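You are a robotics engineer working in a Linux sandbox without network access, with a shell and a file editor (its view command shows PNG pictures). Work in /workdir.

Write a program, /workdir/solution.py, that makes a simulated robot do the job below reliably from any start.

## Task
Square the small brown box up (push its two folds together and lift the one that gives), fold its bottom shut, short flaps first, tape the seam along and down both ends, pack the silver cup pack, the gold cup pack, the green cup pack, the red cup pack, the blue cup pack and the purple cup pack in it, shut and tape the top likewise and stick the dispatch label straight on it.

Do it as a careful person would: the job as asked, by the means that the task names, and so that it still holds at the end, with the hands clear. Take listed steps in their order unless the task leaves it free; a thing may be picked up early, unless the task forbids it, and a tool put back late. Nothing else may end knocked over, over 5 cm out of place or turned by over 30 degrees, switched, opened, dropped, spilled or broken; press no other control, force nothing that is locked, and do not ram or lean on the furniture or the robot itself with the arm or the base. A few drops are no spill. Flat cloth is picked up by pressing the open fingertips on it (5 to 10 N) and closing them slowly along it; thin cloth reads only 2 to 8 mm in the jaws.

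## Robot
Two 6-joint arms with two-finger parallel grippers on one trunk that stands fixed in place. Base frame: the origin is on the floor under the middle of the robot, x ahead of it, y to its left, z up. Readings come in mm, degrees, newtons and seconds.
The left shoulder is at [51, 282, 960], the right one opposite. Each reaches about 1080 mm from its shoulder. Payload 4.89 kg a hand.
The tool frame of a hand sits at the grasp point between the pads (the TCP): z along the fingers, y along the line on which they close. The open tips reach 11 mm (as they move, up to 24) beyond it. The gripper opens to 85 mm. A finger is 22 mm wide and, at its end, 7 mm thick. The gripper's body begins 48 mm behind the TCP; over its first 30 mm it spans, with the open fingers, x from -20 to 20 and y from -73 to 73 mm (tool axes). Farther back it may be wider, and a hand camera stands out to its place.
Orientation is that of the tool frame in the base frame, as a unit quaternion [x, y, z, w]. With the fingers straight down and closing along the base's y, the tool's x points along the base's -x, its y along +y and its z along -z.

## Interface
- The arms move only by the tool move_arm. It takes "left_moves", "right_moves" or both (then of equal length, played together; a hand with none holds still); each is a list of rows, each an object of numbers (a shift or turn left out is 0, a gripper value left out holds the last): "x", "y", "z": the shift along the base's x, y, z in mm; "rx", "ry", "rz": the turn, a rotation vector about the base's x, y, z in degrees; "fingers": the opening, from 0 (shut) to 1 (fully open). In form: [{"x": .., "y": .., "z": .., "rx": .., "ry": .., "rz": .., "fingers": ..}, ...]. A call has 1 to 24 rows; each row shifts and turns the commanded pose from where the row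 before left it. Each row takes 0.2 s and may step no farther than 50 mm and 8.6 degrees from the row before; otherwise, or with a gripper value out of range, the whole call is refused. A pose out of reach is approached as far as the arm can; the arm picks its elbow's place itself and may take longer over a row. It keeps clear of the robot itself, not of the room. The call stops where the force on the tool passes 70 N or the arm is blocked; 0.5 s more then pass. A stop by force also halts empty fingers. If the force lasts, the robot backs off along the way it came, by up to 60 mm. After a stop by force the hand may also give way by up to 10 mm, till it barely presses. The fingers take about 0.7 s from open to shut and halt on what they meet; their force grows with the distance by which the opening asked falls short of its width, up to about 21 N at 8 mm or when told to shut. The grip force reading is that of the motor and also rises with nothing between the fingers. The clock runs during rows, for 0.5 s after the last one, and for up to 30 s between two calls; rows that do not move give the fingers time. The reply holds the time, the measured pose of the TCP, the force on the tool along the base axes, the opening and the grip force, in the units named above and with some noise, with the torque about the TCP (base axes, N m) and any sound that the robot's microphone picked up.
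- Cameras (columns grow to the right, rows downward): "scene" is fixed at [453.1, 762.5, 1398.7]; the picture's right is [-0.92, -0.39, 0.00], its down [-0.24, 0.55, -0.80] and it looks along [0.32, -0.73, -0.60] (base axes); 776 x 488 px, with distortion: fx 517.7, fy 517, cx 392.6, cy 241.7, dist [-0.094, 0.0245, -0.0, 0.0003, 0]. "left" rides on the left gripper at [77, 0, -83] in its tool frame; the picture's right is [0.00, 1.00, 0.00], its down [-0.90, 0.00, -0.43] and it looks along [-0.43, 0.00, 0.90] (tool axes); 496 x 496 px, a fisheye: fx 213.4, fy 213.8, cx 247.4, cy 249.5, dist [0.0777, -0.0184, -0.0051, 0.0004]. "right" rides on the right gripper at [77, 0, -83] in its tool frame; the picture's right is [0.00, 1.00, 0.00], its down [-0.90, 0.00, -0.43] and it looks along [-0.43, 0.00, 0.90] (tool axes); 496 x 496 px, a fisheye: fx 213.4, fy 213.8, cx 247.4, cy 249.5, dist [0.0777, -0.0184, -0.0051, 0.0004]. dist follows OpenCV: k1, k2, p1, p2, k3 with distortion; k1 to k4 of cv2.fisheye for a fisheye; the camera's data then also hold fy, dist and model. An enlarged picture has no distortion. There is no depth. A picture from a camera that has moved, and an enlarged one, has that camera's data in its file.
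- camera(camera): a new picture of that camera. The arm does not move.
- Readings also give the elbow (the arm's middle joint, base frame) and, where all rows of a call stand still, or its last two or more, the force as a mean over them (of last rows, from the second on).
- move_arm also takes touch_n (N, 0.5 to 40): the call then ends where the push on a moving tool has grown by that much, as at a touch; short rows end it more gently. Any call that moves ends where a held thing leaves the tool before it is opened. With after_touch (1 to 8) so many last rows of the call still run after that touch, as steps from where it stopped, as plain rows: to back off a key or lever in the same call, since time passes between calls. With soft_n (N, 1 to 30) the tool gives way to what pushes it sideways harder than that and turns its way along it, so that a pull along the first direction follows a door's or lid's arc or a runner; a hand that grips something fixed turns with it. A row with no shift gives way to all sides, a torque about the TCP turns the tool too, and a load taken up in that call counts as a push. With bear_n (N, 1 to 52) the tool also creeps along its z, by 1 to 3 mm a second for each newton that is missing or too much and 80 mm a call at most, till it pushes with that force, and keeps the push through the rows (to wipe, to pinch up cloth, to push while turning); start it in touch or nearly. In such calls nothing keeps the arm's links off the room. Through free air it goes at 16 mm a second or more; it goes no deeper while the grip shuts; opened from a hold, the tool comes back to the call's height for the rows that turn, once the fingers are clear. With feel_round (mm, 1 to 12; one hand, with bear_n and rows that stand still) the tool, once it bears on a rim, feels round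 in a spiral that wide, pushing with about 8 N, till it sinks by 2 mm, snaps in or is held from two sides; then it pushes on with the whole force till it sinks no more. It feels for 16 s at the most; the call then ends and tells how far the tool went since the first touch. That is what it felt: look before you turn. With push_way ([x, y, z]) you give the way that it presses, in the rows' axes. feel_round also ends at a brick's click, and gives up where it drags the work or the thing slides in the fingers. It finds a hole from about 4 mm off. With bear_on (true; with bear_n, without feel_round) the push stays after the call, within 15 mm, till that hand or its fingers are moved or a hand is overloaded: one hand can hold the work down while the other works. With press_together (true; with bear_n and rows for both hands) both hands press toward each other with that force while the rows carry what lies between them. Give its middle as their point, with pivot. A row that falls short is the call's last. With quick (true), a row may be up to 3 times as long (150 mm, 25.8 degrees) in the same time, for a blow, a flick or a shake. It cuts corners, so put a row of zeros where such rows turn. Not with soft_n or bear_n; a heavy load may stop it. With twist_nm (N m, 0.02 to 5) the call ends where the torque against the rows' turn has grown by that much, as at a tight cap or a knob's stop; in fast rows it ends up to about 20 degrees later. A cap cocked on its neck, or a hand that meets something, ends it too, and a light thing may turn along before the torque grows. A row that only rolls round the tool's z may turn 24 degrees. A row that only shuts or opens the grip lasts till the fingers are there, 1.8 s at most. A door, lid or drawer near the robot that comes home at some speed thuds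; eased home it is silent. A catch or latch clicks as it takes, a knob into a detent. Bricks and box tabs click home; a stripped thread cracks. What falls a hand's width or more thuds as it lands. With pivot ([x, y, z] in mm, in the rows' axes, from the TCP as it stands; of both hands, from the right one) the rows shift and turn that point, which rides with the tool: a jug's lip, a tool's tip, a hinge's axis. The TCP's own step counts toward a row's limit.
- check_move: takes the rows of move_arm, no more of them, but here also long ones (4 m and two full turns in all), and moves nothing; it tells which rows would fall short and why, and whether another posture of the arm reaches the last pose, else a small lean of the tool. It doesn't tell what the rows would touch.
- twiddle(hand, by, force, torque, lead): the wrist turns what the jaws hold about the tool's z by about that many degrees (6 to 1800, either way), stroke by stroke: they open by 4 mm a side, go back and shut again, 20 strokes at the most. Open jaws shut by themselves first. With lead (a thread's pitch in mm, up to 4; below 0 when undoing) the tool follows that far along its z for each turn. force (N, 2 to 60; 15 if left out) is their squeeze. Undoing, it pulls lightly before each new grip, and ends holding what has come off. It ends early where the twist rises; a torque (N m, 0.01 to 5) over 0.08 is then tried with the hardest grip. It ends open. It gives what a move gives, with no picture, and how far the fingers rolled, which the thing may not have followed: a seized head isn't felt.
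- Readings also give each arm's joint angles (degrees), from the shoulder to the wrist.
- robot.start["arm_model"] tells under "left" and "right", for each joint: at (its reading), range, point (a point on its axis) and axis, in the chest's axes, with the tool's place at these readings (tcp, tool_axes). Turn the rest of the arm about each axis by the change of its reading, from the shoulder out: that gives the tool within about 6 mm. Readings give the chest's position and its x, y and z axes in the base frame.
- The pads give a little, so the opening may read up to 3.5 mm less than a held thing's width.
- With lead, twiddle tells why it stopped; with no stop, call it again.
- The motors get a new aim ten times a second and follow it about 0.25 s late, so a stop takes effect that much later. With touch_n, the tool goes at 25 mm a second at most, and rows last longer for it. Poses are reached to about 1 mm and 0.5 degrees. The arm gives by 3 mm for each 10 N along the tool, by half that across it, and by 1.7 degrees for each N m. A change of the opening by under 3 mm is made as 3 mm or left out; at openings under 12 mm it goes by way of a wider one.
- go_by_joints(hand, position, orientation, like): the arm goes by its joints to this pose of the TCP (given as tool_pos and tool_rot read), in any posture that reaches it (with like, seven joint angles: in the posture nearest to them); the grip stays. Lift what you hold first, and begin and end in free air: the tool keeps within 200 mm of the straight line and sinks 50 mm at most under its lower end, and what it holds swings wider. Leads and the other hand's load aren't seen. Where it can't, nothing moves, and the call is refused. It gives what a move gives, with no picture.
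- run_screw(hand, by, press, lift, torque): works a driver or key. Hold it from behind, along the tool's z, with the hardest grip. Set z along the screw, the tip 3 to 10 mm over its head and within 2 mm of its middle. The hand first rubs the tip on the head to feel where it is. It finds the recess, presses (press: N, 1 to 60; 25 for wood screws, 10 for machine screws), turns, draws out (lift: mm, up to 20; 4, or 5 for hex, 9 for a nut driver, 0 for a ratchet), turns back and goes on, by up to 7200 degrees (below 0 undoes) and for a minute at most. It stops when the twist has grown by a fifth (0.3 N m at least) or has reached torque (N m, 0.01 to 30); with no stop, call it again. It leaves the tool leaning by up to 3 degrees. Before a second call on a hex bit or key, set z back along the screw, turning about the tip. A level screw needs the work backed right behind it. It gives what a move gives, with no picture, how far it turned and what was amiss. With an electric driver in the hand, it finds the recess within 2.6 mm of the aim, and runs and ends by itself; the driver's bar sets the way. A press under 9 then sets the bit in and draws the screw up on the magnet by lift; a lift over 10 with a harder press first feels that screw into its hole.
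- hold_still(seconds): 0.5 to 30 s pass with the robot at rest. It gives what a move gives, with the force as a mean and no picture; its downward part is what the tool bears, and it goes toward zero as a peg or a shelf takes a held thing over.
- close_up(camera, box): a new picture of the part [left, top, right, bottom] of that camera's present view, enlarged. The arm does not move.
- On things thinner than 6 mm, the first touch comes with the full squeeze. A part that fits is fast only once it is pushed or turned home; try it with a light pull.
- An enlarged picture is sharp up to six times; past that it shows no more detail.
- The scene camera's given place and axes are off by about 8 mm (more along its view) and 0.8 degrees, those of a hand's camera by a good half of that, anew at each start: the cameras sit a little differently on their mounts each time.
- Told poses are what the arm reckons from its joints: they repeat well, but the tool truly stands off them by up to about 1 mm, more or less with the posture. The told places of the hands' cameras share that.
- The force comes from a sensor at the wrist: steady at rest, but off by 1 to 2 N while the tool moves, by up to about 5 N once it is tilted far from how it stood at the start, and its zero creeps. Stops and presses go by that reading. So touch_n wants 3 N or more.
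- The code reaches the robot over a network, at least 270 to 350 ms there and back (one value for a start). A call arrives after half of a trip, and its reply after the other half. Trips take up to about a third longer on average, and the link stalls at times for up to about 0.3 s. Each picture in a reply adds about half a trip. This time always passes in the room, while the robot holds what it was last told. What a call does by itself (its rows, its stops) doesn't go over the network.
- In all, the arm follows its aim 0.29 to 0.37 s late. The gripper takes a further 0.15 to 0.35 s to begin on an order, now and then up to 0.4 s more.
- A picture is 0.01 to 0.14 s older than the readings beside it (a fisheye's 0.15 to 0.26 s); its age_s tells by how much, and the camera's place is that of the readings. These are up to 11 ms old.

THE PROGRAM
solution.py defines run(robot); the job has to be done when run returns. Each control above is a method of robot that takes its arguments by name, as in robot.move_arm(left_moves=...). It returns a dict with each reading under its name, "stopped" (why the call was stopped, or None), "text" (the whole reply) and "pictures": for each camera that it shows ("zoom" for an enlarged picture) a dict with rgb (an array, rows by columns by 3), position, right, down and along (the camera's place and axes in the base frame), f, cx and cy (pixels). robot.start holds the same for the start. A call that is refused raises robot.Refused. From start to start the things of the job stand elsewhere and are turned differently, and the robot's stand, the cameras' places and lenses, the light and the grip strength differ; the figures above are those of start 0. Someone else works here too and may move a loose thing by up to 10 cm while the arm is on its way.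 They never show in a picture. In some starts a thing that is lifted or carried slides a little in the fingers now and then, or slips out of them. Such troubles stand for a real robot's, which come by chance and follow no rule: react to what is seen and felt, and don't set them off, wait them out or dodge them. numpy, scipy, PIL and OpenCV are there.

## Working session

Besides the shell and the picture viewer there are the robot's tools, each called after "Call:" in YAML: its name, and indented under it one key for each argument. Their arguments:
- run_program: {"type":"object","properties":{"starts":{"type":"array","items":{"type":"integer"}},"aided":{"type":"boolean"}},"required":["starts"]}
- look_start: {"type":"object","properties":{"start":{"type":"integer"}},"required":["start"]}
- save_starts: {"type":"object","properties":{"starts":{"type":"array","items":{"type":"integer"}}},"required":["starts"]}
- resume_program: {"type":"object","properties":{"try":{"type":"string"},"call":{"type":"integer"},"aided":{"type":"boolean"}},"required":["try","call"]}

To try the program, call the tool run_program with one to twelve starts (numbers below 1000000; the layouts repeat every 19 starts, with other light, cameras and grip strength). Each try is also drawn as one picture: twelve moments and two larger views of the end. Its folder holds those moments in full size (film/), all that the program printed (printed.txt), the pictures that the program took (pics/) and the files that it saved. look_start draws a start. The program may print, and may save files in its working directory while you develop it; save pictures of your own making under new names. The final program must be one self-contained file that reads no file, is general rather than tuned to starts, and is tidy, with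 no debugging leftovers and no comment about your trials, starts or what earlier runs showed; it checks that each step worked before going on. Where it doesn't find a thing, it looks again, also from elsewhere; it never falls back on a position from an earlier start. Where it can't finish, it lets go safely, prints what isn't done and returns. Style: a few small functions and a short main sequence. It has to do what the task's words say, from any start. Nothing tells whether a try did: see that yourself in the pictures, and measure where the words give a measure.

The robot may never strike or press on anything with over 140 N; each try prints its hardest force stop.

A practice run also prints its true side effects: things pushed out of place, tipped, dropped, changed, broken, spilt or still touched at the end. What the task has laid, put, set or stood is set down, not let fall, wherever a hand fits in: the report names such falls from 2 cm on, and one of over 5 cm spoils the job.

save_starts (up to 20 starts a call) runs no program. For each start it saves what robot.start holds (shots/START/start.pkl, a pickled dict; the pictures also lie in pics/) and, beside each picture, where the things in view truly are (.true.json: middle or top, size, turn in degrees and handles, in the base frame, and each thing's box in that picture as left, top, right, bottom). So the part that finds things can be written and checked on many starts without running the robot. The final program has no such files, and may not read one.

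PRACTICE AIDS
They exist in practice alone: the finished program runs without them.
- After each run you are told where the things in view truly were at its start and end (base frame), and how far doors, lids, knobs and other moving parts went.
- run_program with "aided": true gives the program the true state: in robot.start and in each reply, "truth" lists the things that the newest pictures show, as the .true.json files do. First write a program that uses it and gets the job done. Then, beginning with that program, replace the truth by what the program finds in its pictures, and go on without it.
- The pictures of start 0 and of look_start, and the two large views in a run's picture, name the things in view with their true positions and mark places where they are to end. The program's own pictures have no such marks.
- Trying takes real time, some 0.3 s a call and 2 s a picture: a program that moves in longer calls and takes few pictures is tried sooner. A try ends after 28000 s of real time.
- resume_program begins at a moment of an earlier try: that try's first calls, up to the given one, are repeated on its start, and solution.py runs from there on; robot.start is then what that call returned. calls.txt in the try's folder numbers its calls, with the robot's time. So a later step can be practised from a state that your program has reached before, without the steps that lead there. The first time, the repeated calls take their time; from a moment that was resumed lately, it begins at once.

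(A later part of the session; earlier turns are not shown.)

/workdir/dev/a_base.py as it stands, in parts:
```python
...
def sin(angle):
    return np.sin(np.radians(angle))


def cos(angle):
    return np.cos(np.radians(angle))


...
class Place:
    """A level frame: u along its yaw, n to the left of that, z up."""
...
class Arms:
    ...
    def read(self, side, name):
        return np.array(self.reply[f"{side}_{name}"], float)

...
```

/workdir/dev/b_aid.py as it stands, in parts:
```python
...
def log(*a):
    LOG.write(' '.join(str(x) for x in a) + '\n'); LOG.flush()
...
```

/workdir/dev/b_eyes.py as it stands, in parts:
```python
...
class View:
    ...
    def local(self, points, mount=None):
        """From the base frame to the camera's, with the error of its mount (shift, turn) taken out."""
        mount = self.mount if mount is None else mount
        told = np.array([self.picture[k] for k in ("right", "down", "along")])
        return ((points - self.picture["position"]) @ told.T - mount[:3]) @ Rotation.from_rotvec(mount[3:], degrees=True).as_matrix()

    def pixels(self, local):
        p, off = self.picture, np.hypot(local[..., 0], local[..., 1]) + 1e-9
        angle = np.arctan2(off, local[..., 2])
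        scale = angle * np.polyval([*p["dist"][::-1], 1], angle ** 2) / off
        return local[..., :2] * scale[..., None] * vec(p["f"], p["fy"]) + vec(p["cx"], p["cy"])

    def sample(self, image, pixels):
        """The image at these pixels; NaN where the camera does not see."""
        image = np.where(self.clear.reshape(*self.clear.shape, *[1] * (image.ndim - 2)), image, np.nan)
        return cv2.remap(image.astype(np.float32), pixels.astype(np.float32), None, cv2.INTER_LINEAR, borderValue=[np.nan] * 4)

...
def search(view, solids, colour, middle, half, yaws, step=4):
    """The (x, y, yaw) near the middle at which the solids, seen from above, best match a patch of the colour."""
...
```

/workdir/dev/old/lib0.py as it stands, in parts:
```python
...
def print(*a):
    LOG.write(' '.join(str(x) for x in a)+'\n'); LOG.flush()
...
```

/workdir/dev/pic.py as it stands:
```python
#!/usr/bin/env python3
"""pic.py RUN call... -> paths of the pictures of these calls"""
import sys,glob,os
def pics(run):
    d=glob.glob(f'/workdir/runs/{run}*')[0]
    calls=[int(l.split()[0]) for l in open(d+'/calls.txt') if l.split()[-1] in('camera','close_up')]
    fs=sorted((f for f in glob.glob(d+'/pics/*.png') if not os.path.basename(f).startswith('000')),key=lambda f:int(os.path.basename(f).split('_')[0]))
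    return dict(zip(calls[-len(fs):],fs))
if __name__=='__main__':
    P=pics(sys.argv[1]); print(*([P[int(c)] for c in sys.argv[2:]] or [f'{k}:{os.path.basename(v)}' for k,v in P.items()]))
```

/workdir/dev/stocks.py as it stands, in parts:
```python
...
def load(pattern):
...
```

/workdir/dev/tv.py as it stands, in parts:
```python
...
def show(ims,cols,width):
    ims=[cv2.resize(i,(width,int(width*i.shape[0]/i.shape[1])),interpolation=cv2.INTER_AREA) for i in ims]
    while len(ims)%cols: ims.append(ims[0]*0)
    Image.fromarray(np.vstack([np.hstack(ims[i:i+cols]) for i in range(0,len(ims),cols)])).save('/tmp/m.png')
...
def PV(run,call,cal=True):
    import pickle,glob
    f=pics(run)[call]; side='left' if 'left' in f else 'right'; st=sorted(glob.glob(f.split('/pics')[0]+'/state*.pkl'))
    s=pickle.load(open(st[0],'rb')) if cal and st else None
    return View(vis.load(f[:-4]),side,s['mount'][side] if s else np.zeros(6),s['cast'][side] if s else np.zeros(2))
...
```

```bash
cd /workdir/dev
cat > /tmp/r5.py <<'E'
import glob,re,numpy as np
np.set_printoptions(precision=2,suppress=True,linewidth=200)
num=lambda s:[float(x) for x in re.findall(r'-?\d+\.?\d*|nan',s)]
rows=[]
for r in sorted(glob.glob('/workdir/runs/069_*/log.txt')+glob.glob('/workdir/runs/071_*/log.txt')):
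    first=None;k=0
    for l in open(r):
        if 'locate red' in l: first=None;k=0
        m=re.match(r'\s+seat \[(.*?)\] (\S+) grip (\S+) true h\[(.*?)\] c\[(.*?)\] swing (\S+)',l)
        if not m: continue
        s,h,c=np.array(num(m[1])),np.array(num(m[4])),np.array(num(m[5])); off=h[2]+237*(c[2]-h[2])/93.5
        if first is None: first=s; f=off
        elif k<=2: rows.append((r.split('/')[3],k,s-first,off,f,float(m[3]),h[0]))
        k+=1
A=np.array([r[2] for r in rows]); y=np.array([r[3] for r in rows])
ok=(abs(A[:,0])<12)&(abs(A[:,1])<8)
print(len(y),'true off sd',y[ok].std(),'now resid sd',(y-A[:,1]*3.26)[ok].std(),'mean',(y-A[:,1]*3.26)[ok].mean())
for cols in ([1],[1,4],[0,1,4]):
    B=np.c_[A[ok][:,cols],np.ones(ok.sum())]; w=np.linalg.lstsq(B,y[ok],rcond=None)[0]; print(cols,w,(y[ok]-B@w).std(),abs(y[ok]-B@w).max())
for r in rows:
    if r[1]==2 and (abs(r[3])>6 or abs(r[3]-r[2][1]*3.26)>5): print(r[0],r[2],'true %.1f first %.1f resid %.1f'%(r[3],r[4],r[3]-r[2][1]*3.26),r[5])
E
python3 /tmp/r5.py; cat b_eyes.py | sed -n 1,150p
```

```text
92 true off sd 6.681803304594811 now resid sd 4.096296894011576 mean -3.000751685654499
[1] [ 3.57 -3.25] 4.07071463821116 20.01408678813619
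[1, 4] [ 3.73 -0.91 -4.43] 3.935117265026488 17.99933155597223
[0, 1, 4] [ 0.52  3.39 -0.95 -4.16] 3.888434110874705 17.82783933321479
069_start114 [-0.3  1.2 -1.4  0.4 -1.2] true 6.2 first 0.1 resid 2.3 38.2
069_start117 [-1.   0.   0.3  0.9  0.3] true -5.1 first -0.2 resid -5.1 21.2
069_start117 [ 0.   0.6  0.7  0.7 -1.6] true -4.1 first 0.6 resid -6.1 20.8
071_start121 [-7.4 -4.8  1.4 -0.3 -2.8] true -19.2 first -0.4 resid -3.6 32.4
071_start127 [ 1.1  4.8 -0.4 -0.7  3. ] true -0.5 first -1.5 resid -16.1 25.0


# ---------------------------------------------------------------- seeing

CARD_TINT = vec(0.17, -0.38)


class View:
    """A hand camera's picture. Its tint is the logarithm of red and of blue over green."""

    def __init__(self, picture, side, mount, cast):
        self.picture, self.side, self.mount = picture, side, mount
        logs = np.log(cv2.GaussianBlur(np.asarray(picture["rgb"], np.float32), (0, 0), 0.7) + 8)
        self.light = logs.mean(2)
        self.tint = logs[..., ::2] - logs[..., 1:2] - cast.astype(np.float32)
        rows, columns = np.indices(self.light.shape)
        self.clear = (np.hypot(rows - picture["cy"], columns - picture["cx"]) < 240) & (rows < 385)

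    def channel(self, colour):
        """Above zero where the picture has that colour."""
        red, blue = self.tint[..., 0], self.tint[..., 1]
        if colour == "white":
            return (self.light - np.maximum(cv2.dilate(self.light, np.ones((31, 31))), 4.7) + 0.3) / 2
        return {"brown": red - blue - 0.38, "red": red + blue / 2 - 0.35}[colour]

    def local(self, points, mount=None):
        """From the base frame to the camera's, with the error of its mount (shift, turn) taken out."""
        mount = self.mount if mount is None else mount
        told = np.array([self.picture[k] for k in ("right", "down", "along")])
        return ((points - self.picture["position"]) @ told.T - mount[:3]) @ Rotation.from_rotvec(mount[3:], degrees=True).as_matrix()

    def pixels(self, local):
        p, off = self.picture, np.hypot(local[..., 0], local[..., 1]) + 1e-9
        angle = np.arctan2(off, local[..., 2])
        scale = angle * np.polyval([*p["dist"][::-1], 1], angle ** 2) / off
        return local[..., :2] * scale[..., None] * vec(p["f"], p["fy"]) + vec(p["cx"], p["cy"])

    def sample(self, image, pixels):
        """The image at these pixels; NaN where the camera does not see."""
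        image = np.where(self.clear.reshape(*self.clear.shape, *[1] * (image.ndim - 2)), image, np.nan)
        return cv2.remap(image.astype(np.float32), pixels.astype(np.float32), None, cv2.INTER_LINEAR, borderValue=[np.nan] * 4)

    def outline(self, corners):
        """Points round the outline of a convex solid, as blends of its corners, with the outward ways in the picture."""
        flat = corners @ axes(unit(corners).mean(0), X)
        ring = cv2.convexHull((flat[:, :2] / flat[:, 2:]).astype(np.float32), returnPoints=False)[:, 0]
        ends, blends, onward = np.eye(len(corners)), [], []
        for a, b in zip(ring, np.roll(ring, -1)):
            count = max(1, int(np.linalg.norm(self.pixels(corners[a]) - self.pixels(corners[b])) / 4))
            mixes = [(count - i - 0.5) * ends[a] + (i + 0.5) * ends[b] for i in range(count)] / np.linalg.norm(corners, axis=1)
            blends += list(mixes / mixes.sum(1, keepdims=True))
            onward += [unit(corners[b] - corners[a])] * count
        points = np.array(blends) @ corners
        along = unit(self.pixels(points + onward) - self.pixels(points))
        return np.array(blends), np.column_stack([along[:, 1], -along[:, 0]])

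    def border(self, corners, colour, reach):
        """Where the colour ends within reach (pixels) of the outline, and how much of the outline is in view."""
        blends, outward = self.outline(corners)
        start, offsets = self.pixels(blends @ corners), np.arange(-reach - 3, reach + 3.1, 0.5)
        lines = self.sample(self.channel(colour), start[:, None] + offsets[:, None] * outward[:, None])
        inside = np.clip(0.5 + 8 * lines, 0, 1)
        fall = np.nan_to_num((lines[:, 4:-8] - lines[:, 8:-4]) * inside[:, :-12] * (1 - inside[:, 12:]))
        fall = np.maximum(fall, 0) * (1 - 0.5 * (offsets[6:-6] / reach) ** 2)
        peak = np.maximum(fall - 0.7 * fall.max(1, keepdims=True), 1e-9)
        peak *= abs(offsets[6:-6] - offsets[6:-6][fall.argmax(1), None]) < 2
        offset, found = peak @ offsets[6:-6] / peak.sum(1), fall.max(1) > 0.04
        seen = np.isfinite(lines[:, len(offsets) // 2]).sum()
        return blends[found], (start + offset[:, None] * outward)[found], outward[found], seen


def fit(views, model, start, spread, colour, reaches=(30, 20, 12, 6, 3, 3)):
    """Varies the values till the solids of model(view, values) fill the colour's patch in all views.

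    Gives the values and the share of the outline that lies on the patch's border."""
    start, spread, values = vec(*start), vec(*spread), vec(*start)
    for reach in reaches:
        borders = [[v.border(solid, colour, reach) for solid in model(v, values)] for v in views]

        def misses(trial):
            return np.concatenate([((v.pixels(blends @ solid) - pixels) * outward).sum(1)
                                   for v, found in zip(views, borders)
                                   for solid, (blends, pixels, outward, _) in zip(model(v, trial), found)])

        def costs(change):
            miss = misses(values + change) / (reach / 4)
            return np.r_[np.sign(miss) * np.sqrt(np.log1p(miss ** 2)) / 2, (values + change - start) / spread]

        values = values + least_squares(costs, 0 * values, x_scale=spread, max_nfev=15).x
    seen = sum(border[3] for found in borders for border in found)
    return values, (abs(misses(values)) < 2).sum() / max(seen, 30)


def level_grid(middle, half, step):
    """Points on the level plane through the middle: x grows with the column, y with the row."""
    xs, ys = np.meshgrid(*[np.arange(-h, h + 1, step) for h in half])
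    return middle + np.dstack([xs, ys, 0 * xs])


def placed(solid, x, y, z, yaw):
    return solid @ turn(UP, yaw).T + vec(x, y, z)


def search(view, solids, colour, middle, half, yaws, step=4):
    """The (x, y, yaw) near the middle at which the solids, seen from above, best match a patch of the colour."""
    size = int(np.abs(np.vstack(solids)[:, :2]).max() * 1.25 / step) + 6
    grid = level_grid(middle + np.vstack(solids)[:, 2].max() * UP, np.add(half, size * step), step)
    patch = view.sample(view.channel(colour), view.pixels(view.local(grid)))
    patch, best = np.nan_to_num(np.clip(8 * patch, -1, 1)), []
    for yaw in yaws:
        shape = np.zeros((2 * size + 1, 2 * size + 1), np.float32)
        for solid in solids:
            cv2.fillConvexPoly(shape, cv2.convexHull(np.int32(placed(solid, 0, 0, 0, yaw)[:, :2] / step + size + 0.5)), 1)
        band = cv2.dilate(shape, np.ones((9, 9))) - shape
        match = cv2.matchTemplate(patch, shape / shape.sum() - band / band.sum(), cv2.TM_CCORR)
        row, column = np.unravel_index(match.argmax(), match.shape)
        best.append((match.max(), *grid[row + size, column + size, :2], yaw))
    return max(best)[1:]


def locate(views, solids, colour, guess, half, swing, least=0.6):
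    """The place of a thing that lies within half (x, y) and swing (yaw) of the guess, or None."""
    z = guess.origin[2]
    rough = search(views[0], solids, colour, guess.origin, half, guess.yaw + np.arange(-swing, swing + 1, 5))
    (x, y, yaw), share = fit(views, lambda v, q: [v.local(placed(s, q[0], q[1], z, q[2])) for s in solids],
                             rough, (50, 50, 20), colour, (12, 6, 3, 3))
    log("   locate", colour, vec(x, y, yaw), round(share, 2))  # dev
    return Place(x, y, z, yaw) if share > least else None


def block(us, ns, zs):
    return np.array([(u, n, z) for u in us for n in ns for z in zs], float)


def rounded_block(low, high, radius):
    insets = [(0, 1, 1), (1, 0, 1), (1, 1, 0), (0.3, 0.3, 1), (0.3, 1, 0.3), (1, 0.3, 0.3)]
    return np.vstack([block(*zip(low + radius * vec(*inset), high - radius * vec(*inset))) for inset in insets])


FLAT_BOX = np.vstack([block([-218], [-141.5, 141.5], [0, 14]), block([218], [-141.5, 141.5], [0, 4])])
HANDLE = rounded_block(vec(-59, -10.7, -18), vec(72.5, 10.7, 15), 5)
HUB = np.array([vec(130.3, 26.8, 23) + 36.7 * heading(a) for a in range(0, 360, 15)])
LABEL = block([-59.5, 59.5], [-46.5, 46.5], [-2])


def lying_shape(wall_angle):
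    bottom = block([-HALF_LONG - 2, HALF_LONG + 2], [-141, 141], [0])
    return np.vstack([bottom, bottom + vec(-180 * cos(wall_angle), 0, 180 * sin(wall_angle) + 2 * CARD)])
```

```bash
cd /workdir/dev && cat >> /tmp/r5.py <<'E'
print(np.sort(np.array([r[3]-r[2][1]*3.26 for r in rows if r[1]==2])).round(0))
print(np.sort(np.array([r[3]-r[2][1]*3.26 for r in rows if r[1]==1])).round(0))
E
python3 /tmp/r5.py | tail -2; python3 pic.py 071_start127 | tr ' ' '\n' | grep -E '^4[45]'; grep -n "seat" ../runs/071_start121/log.txt | cut -c1-130;  python3 pic.py 071_start121 | tr ' ' '\n' | grep -E '^1[34]'
```

```text
[-25. -22. -16.  -6.  -5.  -5.  -5.  -4.  -4.  -4.  -4.  -4.  -4.  -4.  -4.  -3.  -3.  -3.  -3.  -3.  -3.  -3.  -3.  -2.  -2.  -2.  -2.  -2.  -2.  -2.  -2.  -2.  -1.  -1.  -1.  -1.  -0.  -0.   0.
   0.   0.   1.   1.   1.   1.   2.]
44:056_right.png
440:493_left.png
443:496_left.png
446:499_left.png
450:503_left.png
455:509_left.png
458:512_left.png
48:   seat [ 0.1 -0.9 -0.9 -0.4 -0. ] 0.87 grip 32.8 true h[-1.2  0.9 -0.4] c[-1.2  0.4 -0.4] swing -0.0
50:   seat [-7.2 -5.9  0.3 -0.7 -2.5] 0.86 grip 33.1 true h[6.4 0.5 5.7] c[ 5.8 -0.3 -3. ] swing -5.3
51:   seat [-7.3 -5.7  0.5 -0.7 -2.8] 0.91 grip 32.4 true h[6.4 0.6 6.4] c[ 5.8 -0.4 -3.7] swing -6.2
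70:   seat [-6.5 -4.8  2.   1.4 -1.2] 0.64 grip 32.5 true h[6.4 0.7 4.3] c[ 6.2 -1.1 -1.1] swing -3.3
73:   seat [-8.1 -6.7  0.4 -0.1 -0.9] 0.77 grip 32.8 true h[7.  0.3 5.9] c[ 6.6 -0.3 -3.2] swing -5.6
170:   seat [-0.6 -1.2 -0.8 -0.3 -0.2] 0.88 grip 32.9 true h[-1.   0.6  0.3] c[-0.8 -0.9 -0.1] swing -0.2
172:   seat [-0.2  0.7  1.6 -0.3 -1.9] 0.9 grip 32.7 true h[-0.5 -0.  -0.8] c[-0.4 -0.1  0.1] swing 0.6
173:   seat [-0.1  0.4  1.6 -0.1 -1.3] 0.9 grip 32.6 true h[-1.4  0.1 -0.4] c[-1.2 -0.1  0.4] swing 0.5
192:   seat [ 0.7  2.7  1.5  1.1 -3. ] 0.88 grip 33.1 true h[-1.1  1.1 -1.7] c[-0.8 -1.1  1.8] swing 2.1
195:   seat [-1.4 -0.8 -0.8 -0.6  0.2] 0.89 grip 32.8 true h[ 0.6 -0.1 -0.3] c[ 0.7 -0.2 -0.1] swing 0.2
14:018_left.png
133:166_left.png
138:172_left.png
141:175_left.png
```

```bash
cd /workdir/dev && cat > /tmp/r6.py <<'E'
from tv import *
fs=['071_start127/pics/503_left','071_start127/pics/512_left','071_start121/pics/166_left','071_start121/pics/175_left','071_start106/pics/175_left','073_start106/pics/191_left']
ims=[]
for f in fs:
    im=np.asarray(Image.open('/workdir/runs/'+f+'.png').convert('RGB'))[230:420,150:350]
    im=(255*(im/255.)**0.6).astype(np.uint8); ims.append(cv2.resize(im,None,fx=2.5,fy=2.5,interpolation=cv2.INTER_CUBIC))
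show(ims,3,500)
E
./py /tmp/r6.py
```

```text
(no output)
```

View /tmp/m.png

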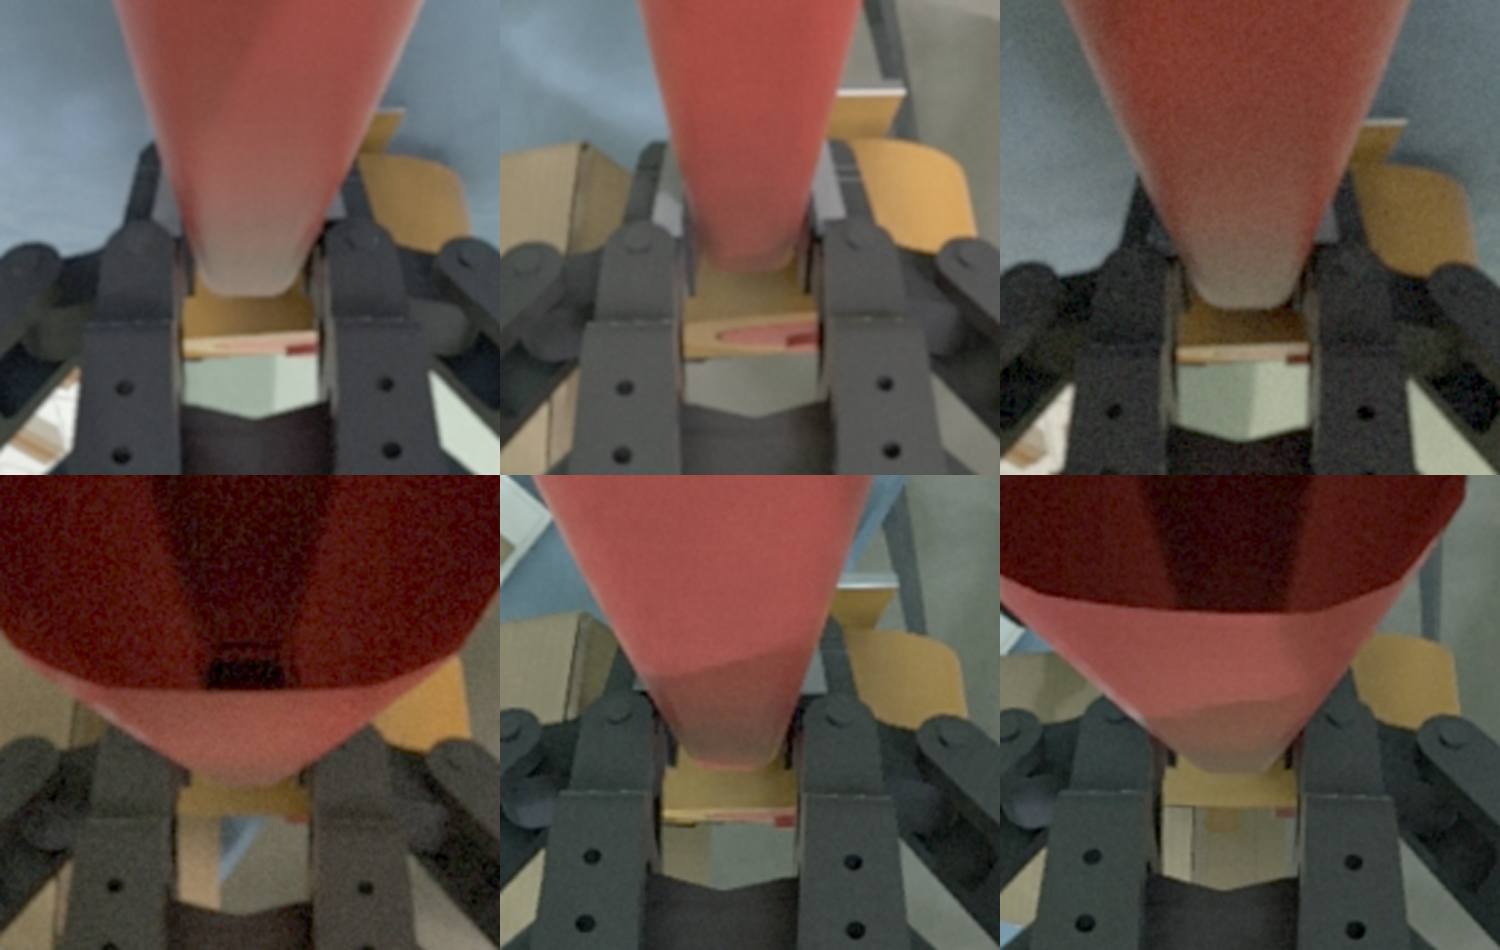

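```bash
cd /workdir/dev && cat > tapecheck.py <<'E'
"""tapecheck.py NNN... : rectified seam (top + near leg) from the looks after each taping of dev runs"""
from tv import *
import glob,re,pickle
tiles=[]
for d in sorted(sum((glob.glob(f'/workdir/runs/{n}_*') for n in sys.argv[1:]),[])):
    run=d.split('/')[-1]
    for step in (4,8):
        try: st=pickle.load(open(f'{d}/state{step}.pkl','rb'))
        except FileNotFoundError: continue
        box=Place(*st['box']); P=pics(run+'/'); calls=[c for c in P if c<=st['n']][-2:]
        v=[PV(run+'/',c) for c in calls]; v={x.side:x for x in v}
        s,n=np.meshgrid(np.arange(-205,140,.75),np.arange(32,-32,-1.))
        top=np.dstack([np.maximum(s,-133.6),n,np.minimum(2,2+s+133.6)])
        rgb=np.asarray(v['right'].picture['rgb']); im=cv2.remap(rgb,v['right'].pixels(v['right'].local(box.origin+top@box.R.T)).astype(np.float32),None,cv2.INTER_LINEAR)
        t=v['right'].sample(v['right'].tint,v['right'].pixels(v['right'].local(box.origin+top@box.R.T)))
        o=np.clip(np.nan_to_num(-(t[...,1]+0.38))*400,0,255).astype(np.uint8); im=np.dstack([o,o,o])
        cv2.putText(im,f'{run[:3]}_{run[9:]}:{step}',(2,10),0,.4,(0,255,0)); tiles.append(im)
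show(tiles,3,460)
E
./py tapecheck.py 069 071; for r in ../runs/05[1-9]_* ../runs/06[0-8]_*; do [ -f $r/log.txt ] && awk -v r=$r '/^roll \[-100/{on=1} /^roll \[150/{on=0} on&&/snap/{print r,$0}' $r/log.txt; done; grep -A12 "roll \[150" ../runs/066_start1092/log.txt | cut -c1-150; tail -8 ../runs/066_start1092/log.txt | cut -c1-150
```

```text
roll [150   2  35] #199 t=443 | l e[ 0.4  0.4 -0.2] F[-1.7,1.6,-5.6] w22.0
   feel -3 0.6
   feel 0 0.6
   feel 3 0.1
   feel 6 3.0
   ! #210 move_arm 458.6 heard: rip
   feel 9 4.1
roll [121.5 -19.5  35. ] #213 t=463 | l e[1.8 2.7 1.7] F[4.4,5.8,-4.2] w22.4
   seat [-4.2 -0.3  0.   1.5] 0.85 grip 37.9 true h[-4.1  1.4 -0.4] c[-3.4 -0.4  0.5] swing 0.6
roll [122.5 -19.5  50. ] #216 t=470 | l e[-0.5 -1.  -0.5] F[4.8,5.9,-6.3] w23.7
   ! #217 move_arm 474.5 heard: rip
   ! #218 move_arm 478.9 heard: rip
roll [120.5 -19.5  50. ] #218 t=479 | l e[-0.2 -1.3 -0.7] F[4.0,5.5,-6.1] w24.1
roll [120.5 -19.5  50. ] #218 t=479 | l e[-0.2 -1.3 -0.7] F[4.0,5.5,-6.1] w24.1
   ! #219 move_arm 483.6 heard: rip
   ! #220 move_arm 488.0 heard: rip
roll [118.5 -19.5  50. ] #220 t=488 | l e[-1.  -1.1 -0.4] F[6.1,5.7,-5.9] w24.4
   ! #222 move_arm 492.6 heard: snap
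   seat [ 1.4 -0.2 -1.4  0.6] 0.88 grip 37.7 true h[-3.1 -0.1 -0.2] c[-2.8 -0.3  0.6] swing 0.5
TROUBLE the tape is not cut
     T#231 bbf=90 bw=90 fbf=90 lbf=94 rbf=93 rw=90 | in [705.0, 148.0, 926.0] -142.0 | front [648.0, 220.0, 881.0] -142.0 90Traceback (most recent call last):
  File "/workdir/dev/tapecheck.py", line 10, in <module>
    box=Place(*st['box']); P=pics(run+'/'); calls=[c for c in P if c<=st['n']][-2:]
                             ~~~~^^^^^^^^^
  File "/workdir/dev/pic.py", line 6, in pics
    calls=[int(l.split()[0]) for l in open(d+'/calls.txt') if l.split()[-1] in('camera','close_up')]
                                      ~~~~^^^^^^^^^^^^^^^^
NotADirectoryError: [Errno 20] Not a directory: '/workdir/runs/069_start1082/state1.pkl/calls.txt'
```

View /tmp/m.png

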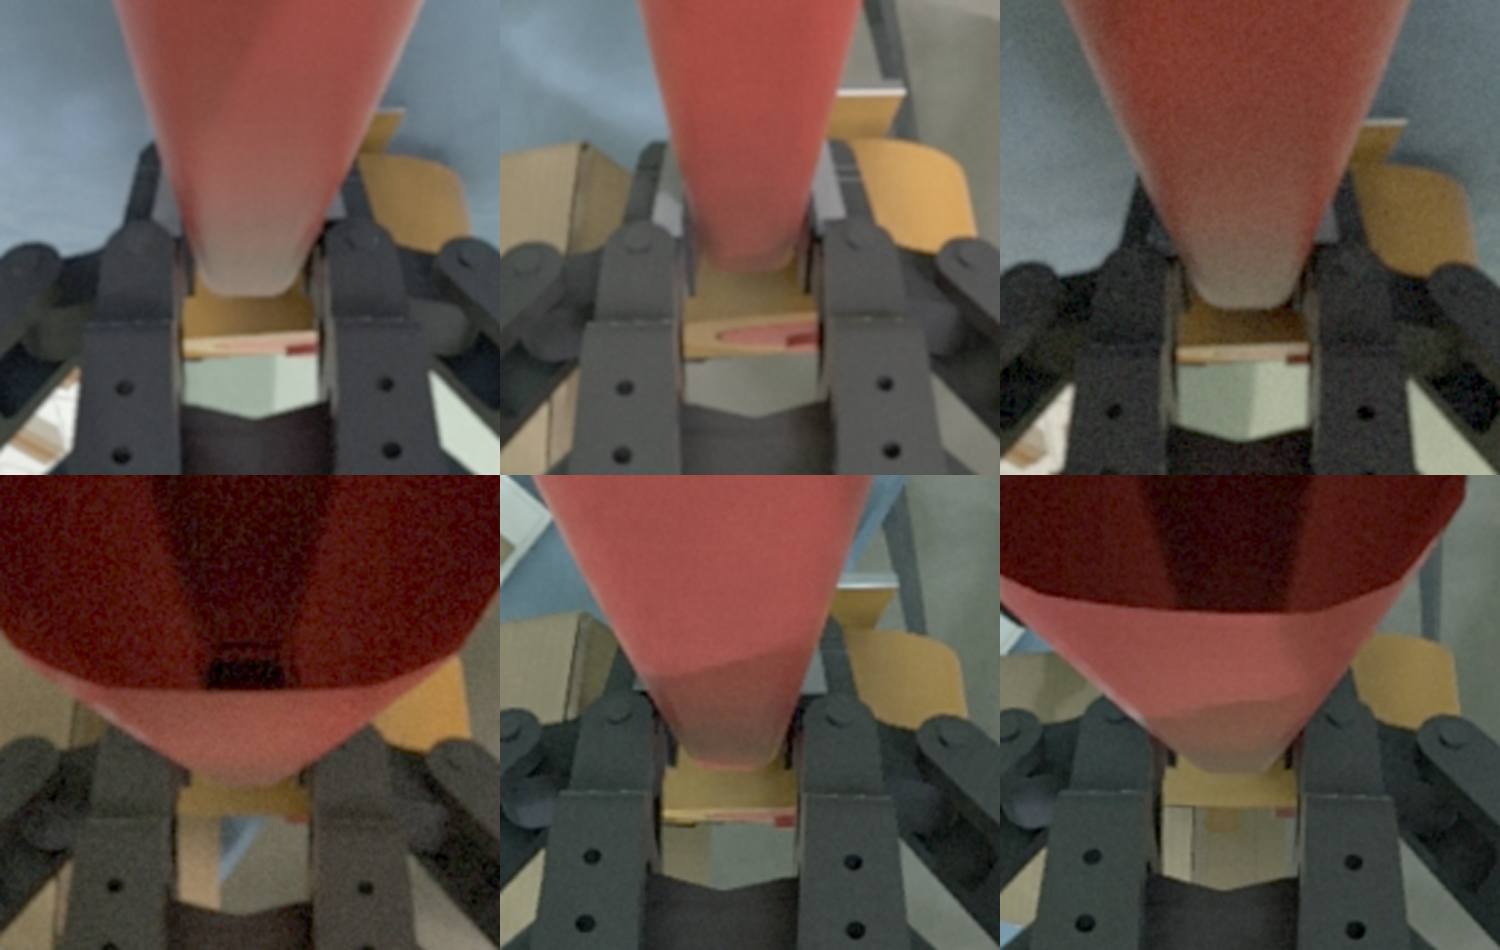

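```bash
cd /workdir/dev && sed -i "s/run+'\/'/run/g" tapecheck.py && sed -i "s#d=glob.glob(f'/workdir/runs/{run}\*')\[0\]#d=sorted(glob.glob(f'/workdir/runs/{run}*'),key=len)[0]#" pic.py && ./py tapecheck.py 069 071
```

```text
(no output)
```

View /tmp/m.png

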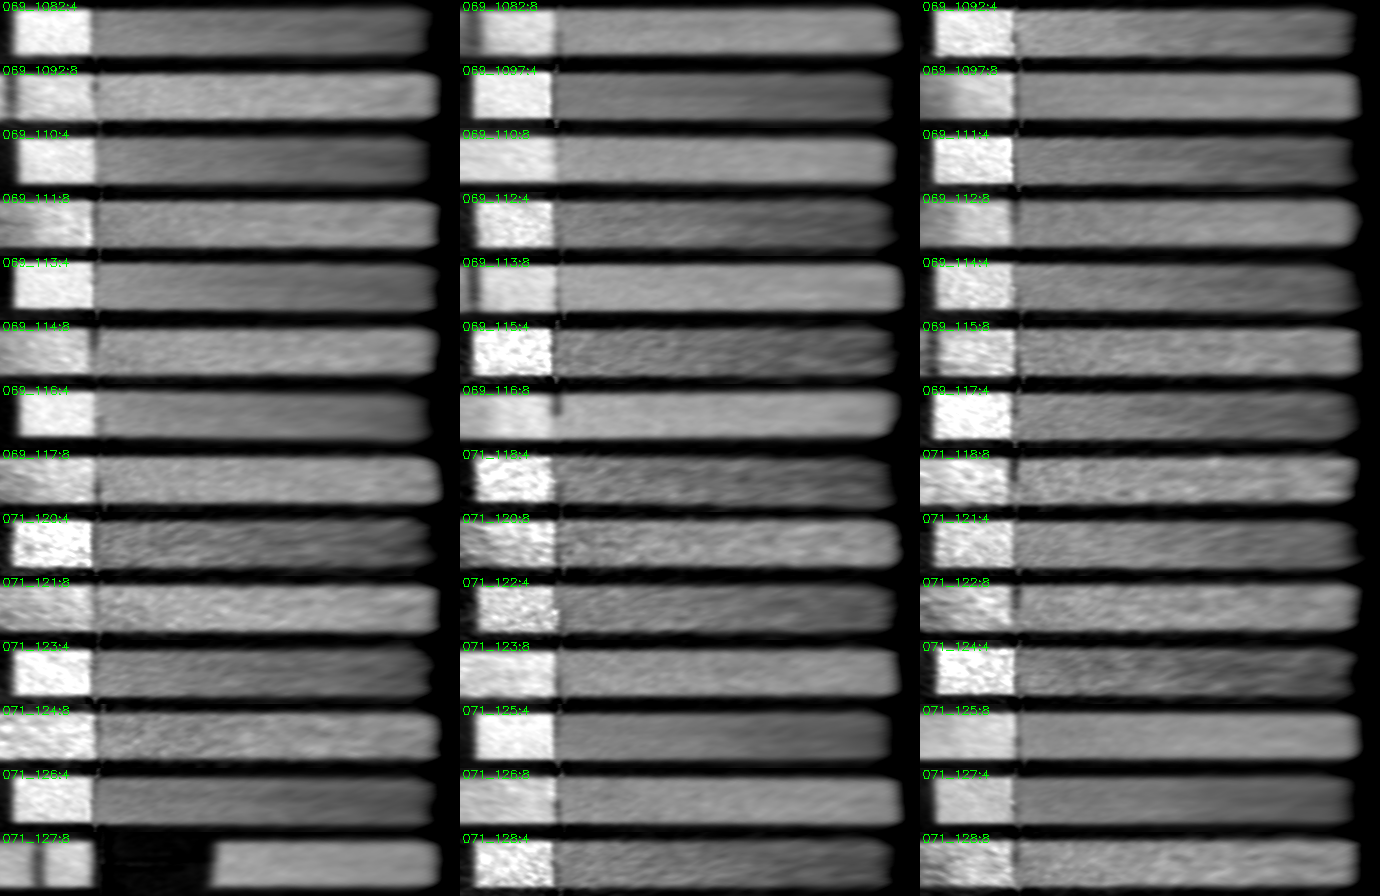

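```bash
cd /workdir/dev && cat > /tmp/r7.py <<'E'
import glob,re,numpy as np
np.set_printoptions(precision=1,suppress=True,linewidth=220)
num=lambda s:[float(x) for x in re.findall(r'-?\d+\.?\d*|nan',s)]
W,F,B,late=[],[],[],[]
for r in sorted(glob.glob('/workdir/runs/069_*/log.txt')+glob.glob('/workdir/runs/071_*/log.txt')):
    L=open(r).read().split('\n'); S=[]; berr=0; stage=None
    for i,l in enumerate(L):
        if 'box standing_shape' in l:
            b=num(l); m=re.search(r'front \[(.*?)\] (\S+)',L[i+1])
            if m:
                c=num(m[1]); n=np.array([-np.sin(np.radians(b[2])),np.cos(np.radians(b[2]))]); d=(np.array(c[:2])-b[:2])@n; berr=d-np.sign(d)*91.8
                yerr=(float(m[2])-b[2]+90)%180-90
        if 'locate red' in l: S=[]
        m=re.match(r'\s+seat \[(.*?)\] (\S+) grip (\S+) true h\[(.*?)\] c\[(.*?)\] swing (\S+)',l)
        if m:
            s,h,c=np.array(num(m[1])),np.array(num(m[4])),np.array(num(m[5])); S.append((s,h[2]+237*(c[2]-h[2])/93.5,float(m[3])))
            if len(S)==3 and 'feel' in L[i+1]+L[i+2]: comp=(S[2][0]-S[0][0])[1]*3.26; W.append(S[2][1]-comp); B.append((berr,yerr))
            if len(S)==4 and 'roll [1' in L[i-1]: F.append((S[3][1]-comp,S[3][2]))
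        if re.match(r'roll \[ ?-1[0-9.]+ +18\.? +110',l):
            j=i-1
            while 'seat' not in L[j]: j-=1
            blk=L[j+1:i]; c0=re.search(r'#(\d+)',l)[1]
            if not any('rip' in x and '#'+c0 not in x for x in blk): late.append((r[14:27],[x.split()[-1] for x in blk if 'feel' in x]))
print('wall',np.sort(W)); F=np.array(sorted(F)); print('far',F[:,0]); print('grip',F[:,1].round(0)); B=np.array(B); print('box n',np.sort(B[:,0])); print('yaw',np.sort(B[:,1])); print(late)
E
python3 /tmp/r7.py
```

```text
wall [-16.1  -6.1  -5.1  -4.7  -4.6  -4.3  -4.   -3.9  -3.8  -3.8  -3.7  -3.7  -3.6  -3.6  -3.6  -3.6  -3.5  -3.5  -3.5  -3.2  -3.1  -2.9  -2.8  -2.7  -2.2  -2.2  -2.2  -2.2  -2.2  -2.1  -2.   -1.9  -1.9  -1.7  -1.3  -1.2
  -1.1  -0.9  -0.2   0.8   1.1   1.3   1.7   2.3]
far [-6.5 -3.9 -3.5 -1.4 -1.3 -1.2 -1.2 -0.7 -0.7 -0.5 -0.4 -0.4 -0.3 -0.1 -0.1  0.1  0.2  0.3  1.   1.   1.6  1.6  1.7  1.8  1.9  2.   2.1  2.1  2.2  2.5  2.6  2.6  3.   3.2  3.4  3.6  3.7  3.7  4.   4.   4.1  4.7  4.8
  6.3]
grip [25. 28. 20. 21. 38. 26. 34. 24. 26. 38. 32. 35. 27. 34. 21. 44. 43. 24. 28. 26. 32. 25. 32. 43. 42. 33. 25. 37. 28. 28. 37. 32. 44. 43. 34. 42. 43. 25. 38. 24. 44. 38. 24. 32.]
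box n [-0.5 -0.5 -0.4 -0.3  0.2  0.4  0.7  0.9  1.   1.   1.1  1.2  1.3  1.3  1.4  1.5  1.5  1.6  1.6  1.7  1.7  1.7  1.8  1.8  1.9  1.9  2.   2.   2.1  2.2  2.2  2.2  2.6  2.7  2.7  2.8  2.8  2.8  2.9  2.9  2.9  3.   3.
  3.3]
yaw [-0.8 -0.5 -0.5 -0.5 -0.4 -0.4 -0.3 -0.3 -0.2 -0.2 -0.1 -0.1  0.   0.   0.   0.   0.   0.1  0.1  0.2  0.2  0.2  0.2  0.2  0.2  0.3  0.4  0.4  0.4  0.4  0.4  0.5  0.5  0.5  0.6  0.6  0.7  0.7  0.9  0.9  0.9  0.9  1.
  1.3]
[('071_start127/', ['2.9', '4.1'])]
```

```bash
cd /workdir/dev && cat >> /tmp/r5.py <<'E'
print('rise',np.sort(A[ok][:,4])[::3].round(1),np.sort(A[ok][:,4])[-6:]); print('swing',np.sort(A[ok][:,1])[::3].round(1),np.sort(A[ok][:,1])[-6:])
E
python3 /tmp/r5.py | tail -2; cat dry.py dry_gun.py; cat /tmp/ed1.py | head -8; cp d_steps.py old/d_steps_071.py; cp a_base.py old/a_base_071.py
```

```text
rise [-3.5 -3.  -2.9 -2.8 -2.5 -2.4 -2.3 -2.1 -1.7 -1.7 -1.6 -1.4 -1.4 -1.3 -1.2 -1.1 -1.  -1.  -0.9 -0.9 -0.8 -0.7 -0.5 -0.4 -0.3 -0.2  0.   0.1  0.2  0.5  2.9] [0.3 0.5 0.6 0.7 2.9 3. ]
swing [-5.  -3.9 -0.6 -0.1 -0.1  0.   0.1  0.3  0.3  0.4  0.4  0.5  0.6  0.6  0.8  0.9  1.   1.1  1.2  1.4  1.5  1.5  1.5  1.6  1.6  1.8  1.9  2.   2.1  2.4  4.5] [2.4 2.4 2.7 2.7 4.5 4.8]
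"""dry.py [layouts] : kinematic dry run with stubbed vision; -v lists each call"""
import sys,os,io,json,glob,re,contextlib,numpy as np
from multiprocessing import Pool
import mock,lay
GUNS={1:(694,541,-10)}
for f in glob.glob('/workdir/runs/036_*/truth.json'):
    g=json.load(open(f))['red tape gun']; GUNS[int(f.split('start')[1].split('/')[0])%19]=(*g['handles'][0][:2],g['yaw'])
if os.path.exists('/workdir/dev/guns.json'): GUNS.update({int(k):v for k,v in json.load(open('/workdir/dev/guns.json')).items()})
def one(L):
    os.makedirs(f'/tmp/mock{L}',exist_ok=True); os.chdir(f'/tmp/mock{L}')
    g={}; exec(open('/workdir/solution.py').read(),g); m=mock.Mock(); m.obst.pop('cups'); T=lay.truth(L); P=g['Place']; vec=g['vec']
    b=T['small brown box inside']; y=np.radians(b['yaw']); c=np.array(b['top'][:2])+44.5*np.array([-np.sin(y),np.cos(y)]); yaw=b['yaw']+180
    S={'flat':P(*(vec(*c,740)-90*g['heading'](yaw)),yaw)}
    gun=GUNS.get(L,(c[0]-30,c[1]+290,-12)); l=T['dispatch label']
    def locate(views,solids,colour,guess,*a):
        if colour=='brown': return S['flat']
        if colour=='red': return P(*gun[:2],769,gun[2])
        return P(*l['centre'],l['yaw']+90) if guess.origin[2]==815 else guess
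    sr=g['slide_route']; ofb=g['on_flat_box']
    def on_flat(f,h):
        if h==60: S['flat']=f
        return ofb(f,h)
    g.update(learn_cast=lambda *a:0,locate=locate,on_flat_box=on_flat,locate_box=lambda v,s,guess,size:(guess,size),search=lambda *a:(0,0,0),fit=lambda v,m,start,*a:(np.array(start,float),1),
      locate_cups=lambda v,cols,*a:{k:vec(*T[k+' cup pack']['centre'][:2],740) for k in cols},
      feel=lambda arms,free,guess,f,gv:(arms.move(left=[free,guess],step=6,swing=4),0)[1],require=lambda *a:None,truth=lambda *a:None,snap=lambda *a,**k:None,handle_seat=lambda *a:np.zeros(5),holds_cup=lambda a:1,rim_shown=lambda v,f,w:(1,f),true_off=lambda *a:0,true_sag=lambda a:0)
    if os.environ.get('SEAT'):
        import itertools; cyc=itertools.cycle([0,1,0, 0,0,1,0, 0,0,0,0,0]); g['handle_seat']=lambda *a:np.full(5,np.nan if next(cyc) else 0)
    class FV:
        tint=0
        def sample(s,*a): return -np.ones((2,2,2))
        pixels=local=channel=lambda s,*a:0
    g['Arms'].views=lambda s,*h:[FV() for _ in h]
    g['Arms'].heard=property(lambda s:['rip','snap'],lambda s,v:None)
    w=g['Arms'].width; g['Arms'].width=lambda s,h:w(s,h) or 22
    bg=g['begin']
    def begin(a,b,t):
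        print('STEP',t[0][0]); bg(a,b,t); m.obst.pop('box',0)
        if 'label' in t[0][0] or 'tape the top' in t[0][0]: m.obst['box']=([-134,-94,-103],[134,94,3],b.box)
        if 'tape the bottom' in t[0][0]: m.obst['box']=([-134,-94,-192],[134,94,3],b.box)
        m.obst['leaflet']=([925,0,740],[1100,420,760])
        m.obst['gun']=([65,-45,-29],[250,80,29],b.gun); m.obst['handle']=([-60,-12,-29],[72,12,18],b.gun)
        if 'tape' in t[0][0]: m.obst.pop('gun'); m.obst.pop('handle')
        m.obst['feeder']=([-33,-60,-75],[87,60,0],b.label)
    g['begin']=begin
    out=io.StringIO()
    with contextlib.redirect_stdout(out): g['run'](m)
    lines=out.getvalue().split('\n'); open('calls.txt','w').write(out.getvalue()); bad=[]; step='survey'
    for ln in lines:
        if ln.startswith('STEP'): step=ln[5:]
        elif ln and ln[0].isdigit():
            cl=float(ln.split('clear ')[1].split()[0]); e=max(int(x) for x in re.findall(r'\.\.(\d+)',ln)); st=max(int(x) for x in re.findall(r'step(\d+)',ln)); s5=min(float(x) for x in re.findall(r's5=([\d.]+)',ln))
            if 'SHORT' in ln or cl<8 or e>147 or st>26 or s5<0.2: bad.append(f'   [{step}] {ln}')
        elif ln: bad.append(ln)
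    route=[x.replace('   low way','').replace('   slot','|').replace('   way','').replace(' ','').rstrip()+' ' for x in open('log.txt') if re.match('   (low way|way)',x)]
    return f'layout {L} t={m.t:.0f} gun{tuple(int(x) for x in gun)} '+''.join(route).rstrip()+''.join('\n'+x for x in bad[:12])
if __name__=='__main__':
    for r in Pool(os.cpu_count()).imap(one,[int(a) for a in sys.argv[1:]] or range(19)): print(r,flush=True)
import sys,os,io,contextlib,re,numpy as np,mock
os.chdir('/tmp'); g={}; exec(open('/workdir/solution.py').read(),g); globals().update(g)
for on,place in (((794,378,42),(778,492,-5)),((601,412,26),(706,555,1)),((566,492,9),(669,650,-7)),((700,450,20),(698,500,-31)),((820,560,20),(806,492,5)),((740,600,20),(730,660,-31))):
    m=mock.Mock(); m.obst.pop('cups'); box=Place(705,150,UPSIDE_DOWN,36); A=Arms(m); A.robot=Tap(m); out=io.StringIO()
    g['Arms'].views=lambda s,*h:[0]; g['locate']=lambda *a:Place(*on[:2],770,on[2]); g['truth']=lambda *a:None; g['Arms'].width=lambda s,h:32
    with contextlib.redirect_stdout(io.StringIO()):
        A.home('left','right'); A.move(right=[tip_at(box.at(38,0,CARD-10),box.hand(-119,-119,35),1.0,11)])
    m.obst['box']=([-134,-94,-192],[134,94,3],box); m.obst['leaflet']=([925,0,740],[1100,420,760])
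    with contextlib.redirect_stdout(out): lay_gun_over(A,Place(*place[:2],769,place[2])); A.move(left=[GUN_LOOKS[0]])
    print(on,place); print(*['  '+l for l in out.getvalue().split('\n') if l and (float(l.split('clear ')[1].split()[0])<17 or 'SHORT' in l or max(map(int,re.findall(r'\.\.(\d+)',l)))>145)],sep='\n')
def sub(f,a,b,n=1):
    s=open(f).read(); assert s.count(a)==n,(f,a,s.count(a)); open(f,'w').write(s.replace(a,b))
```

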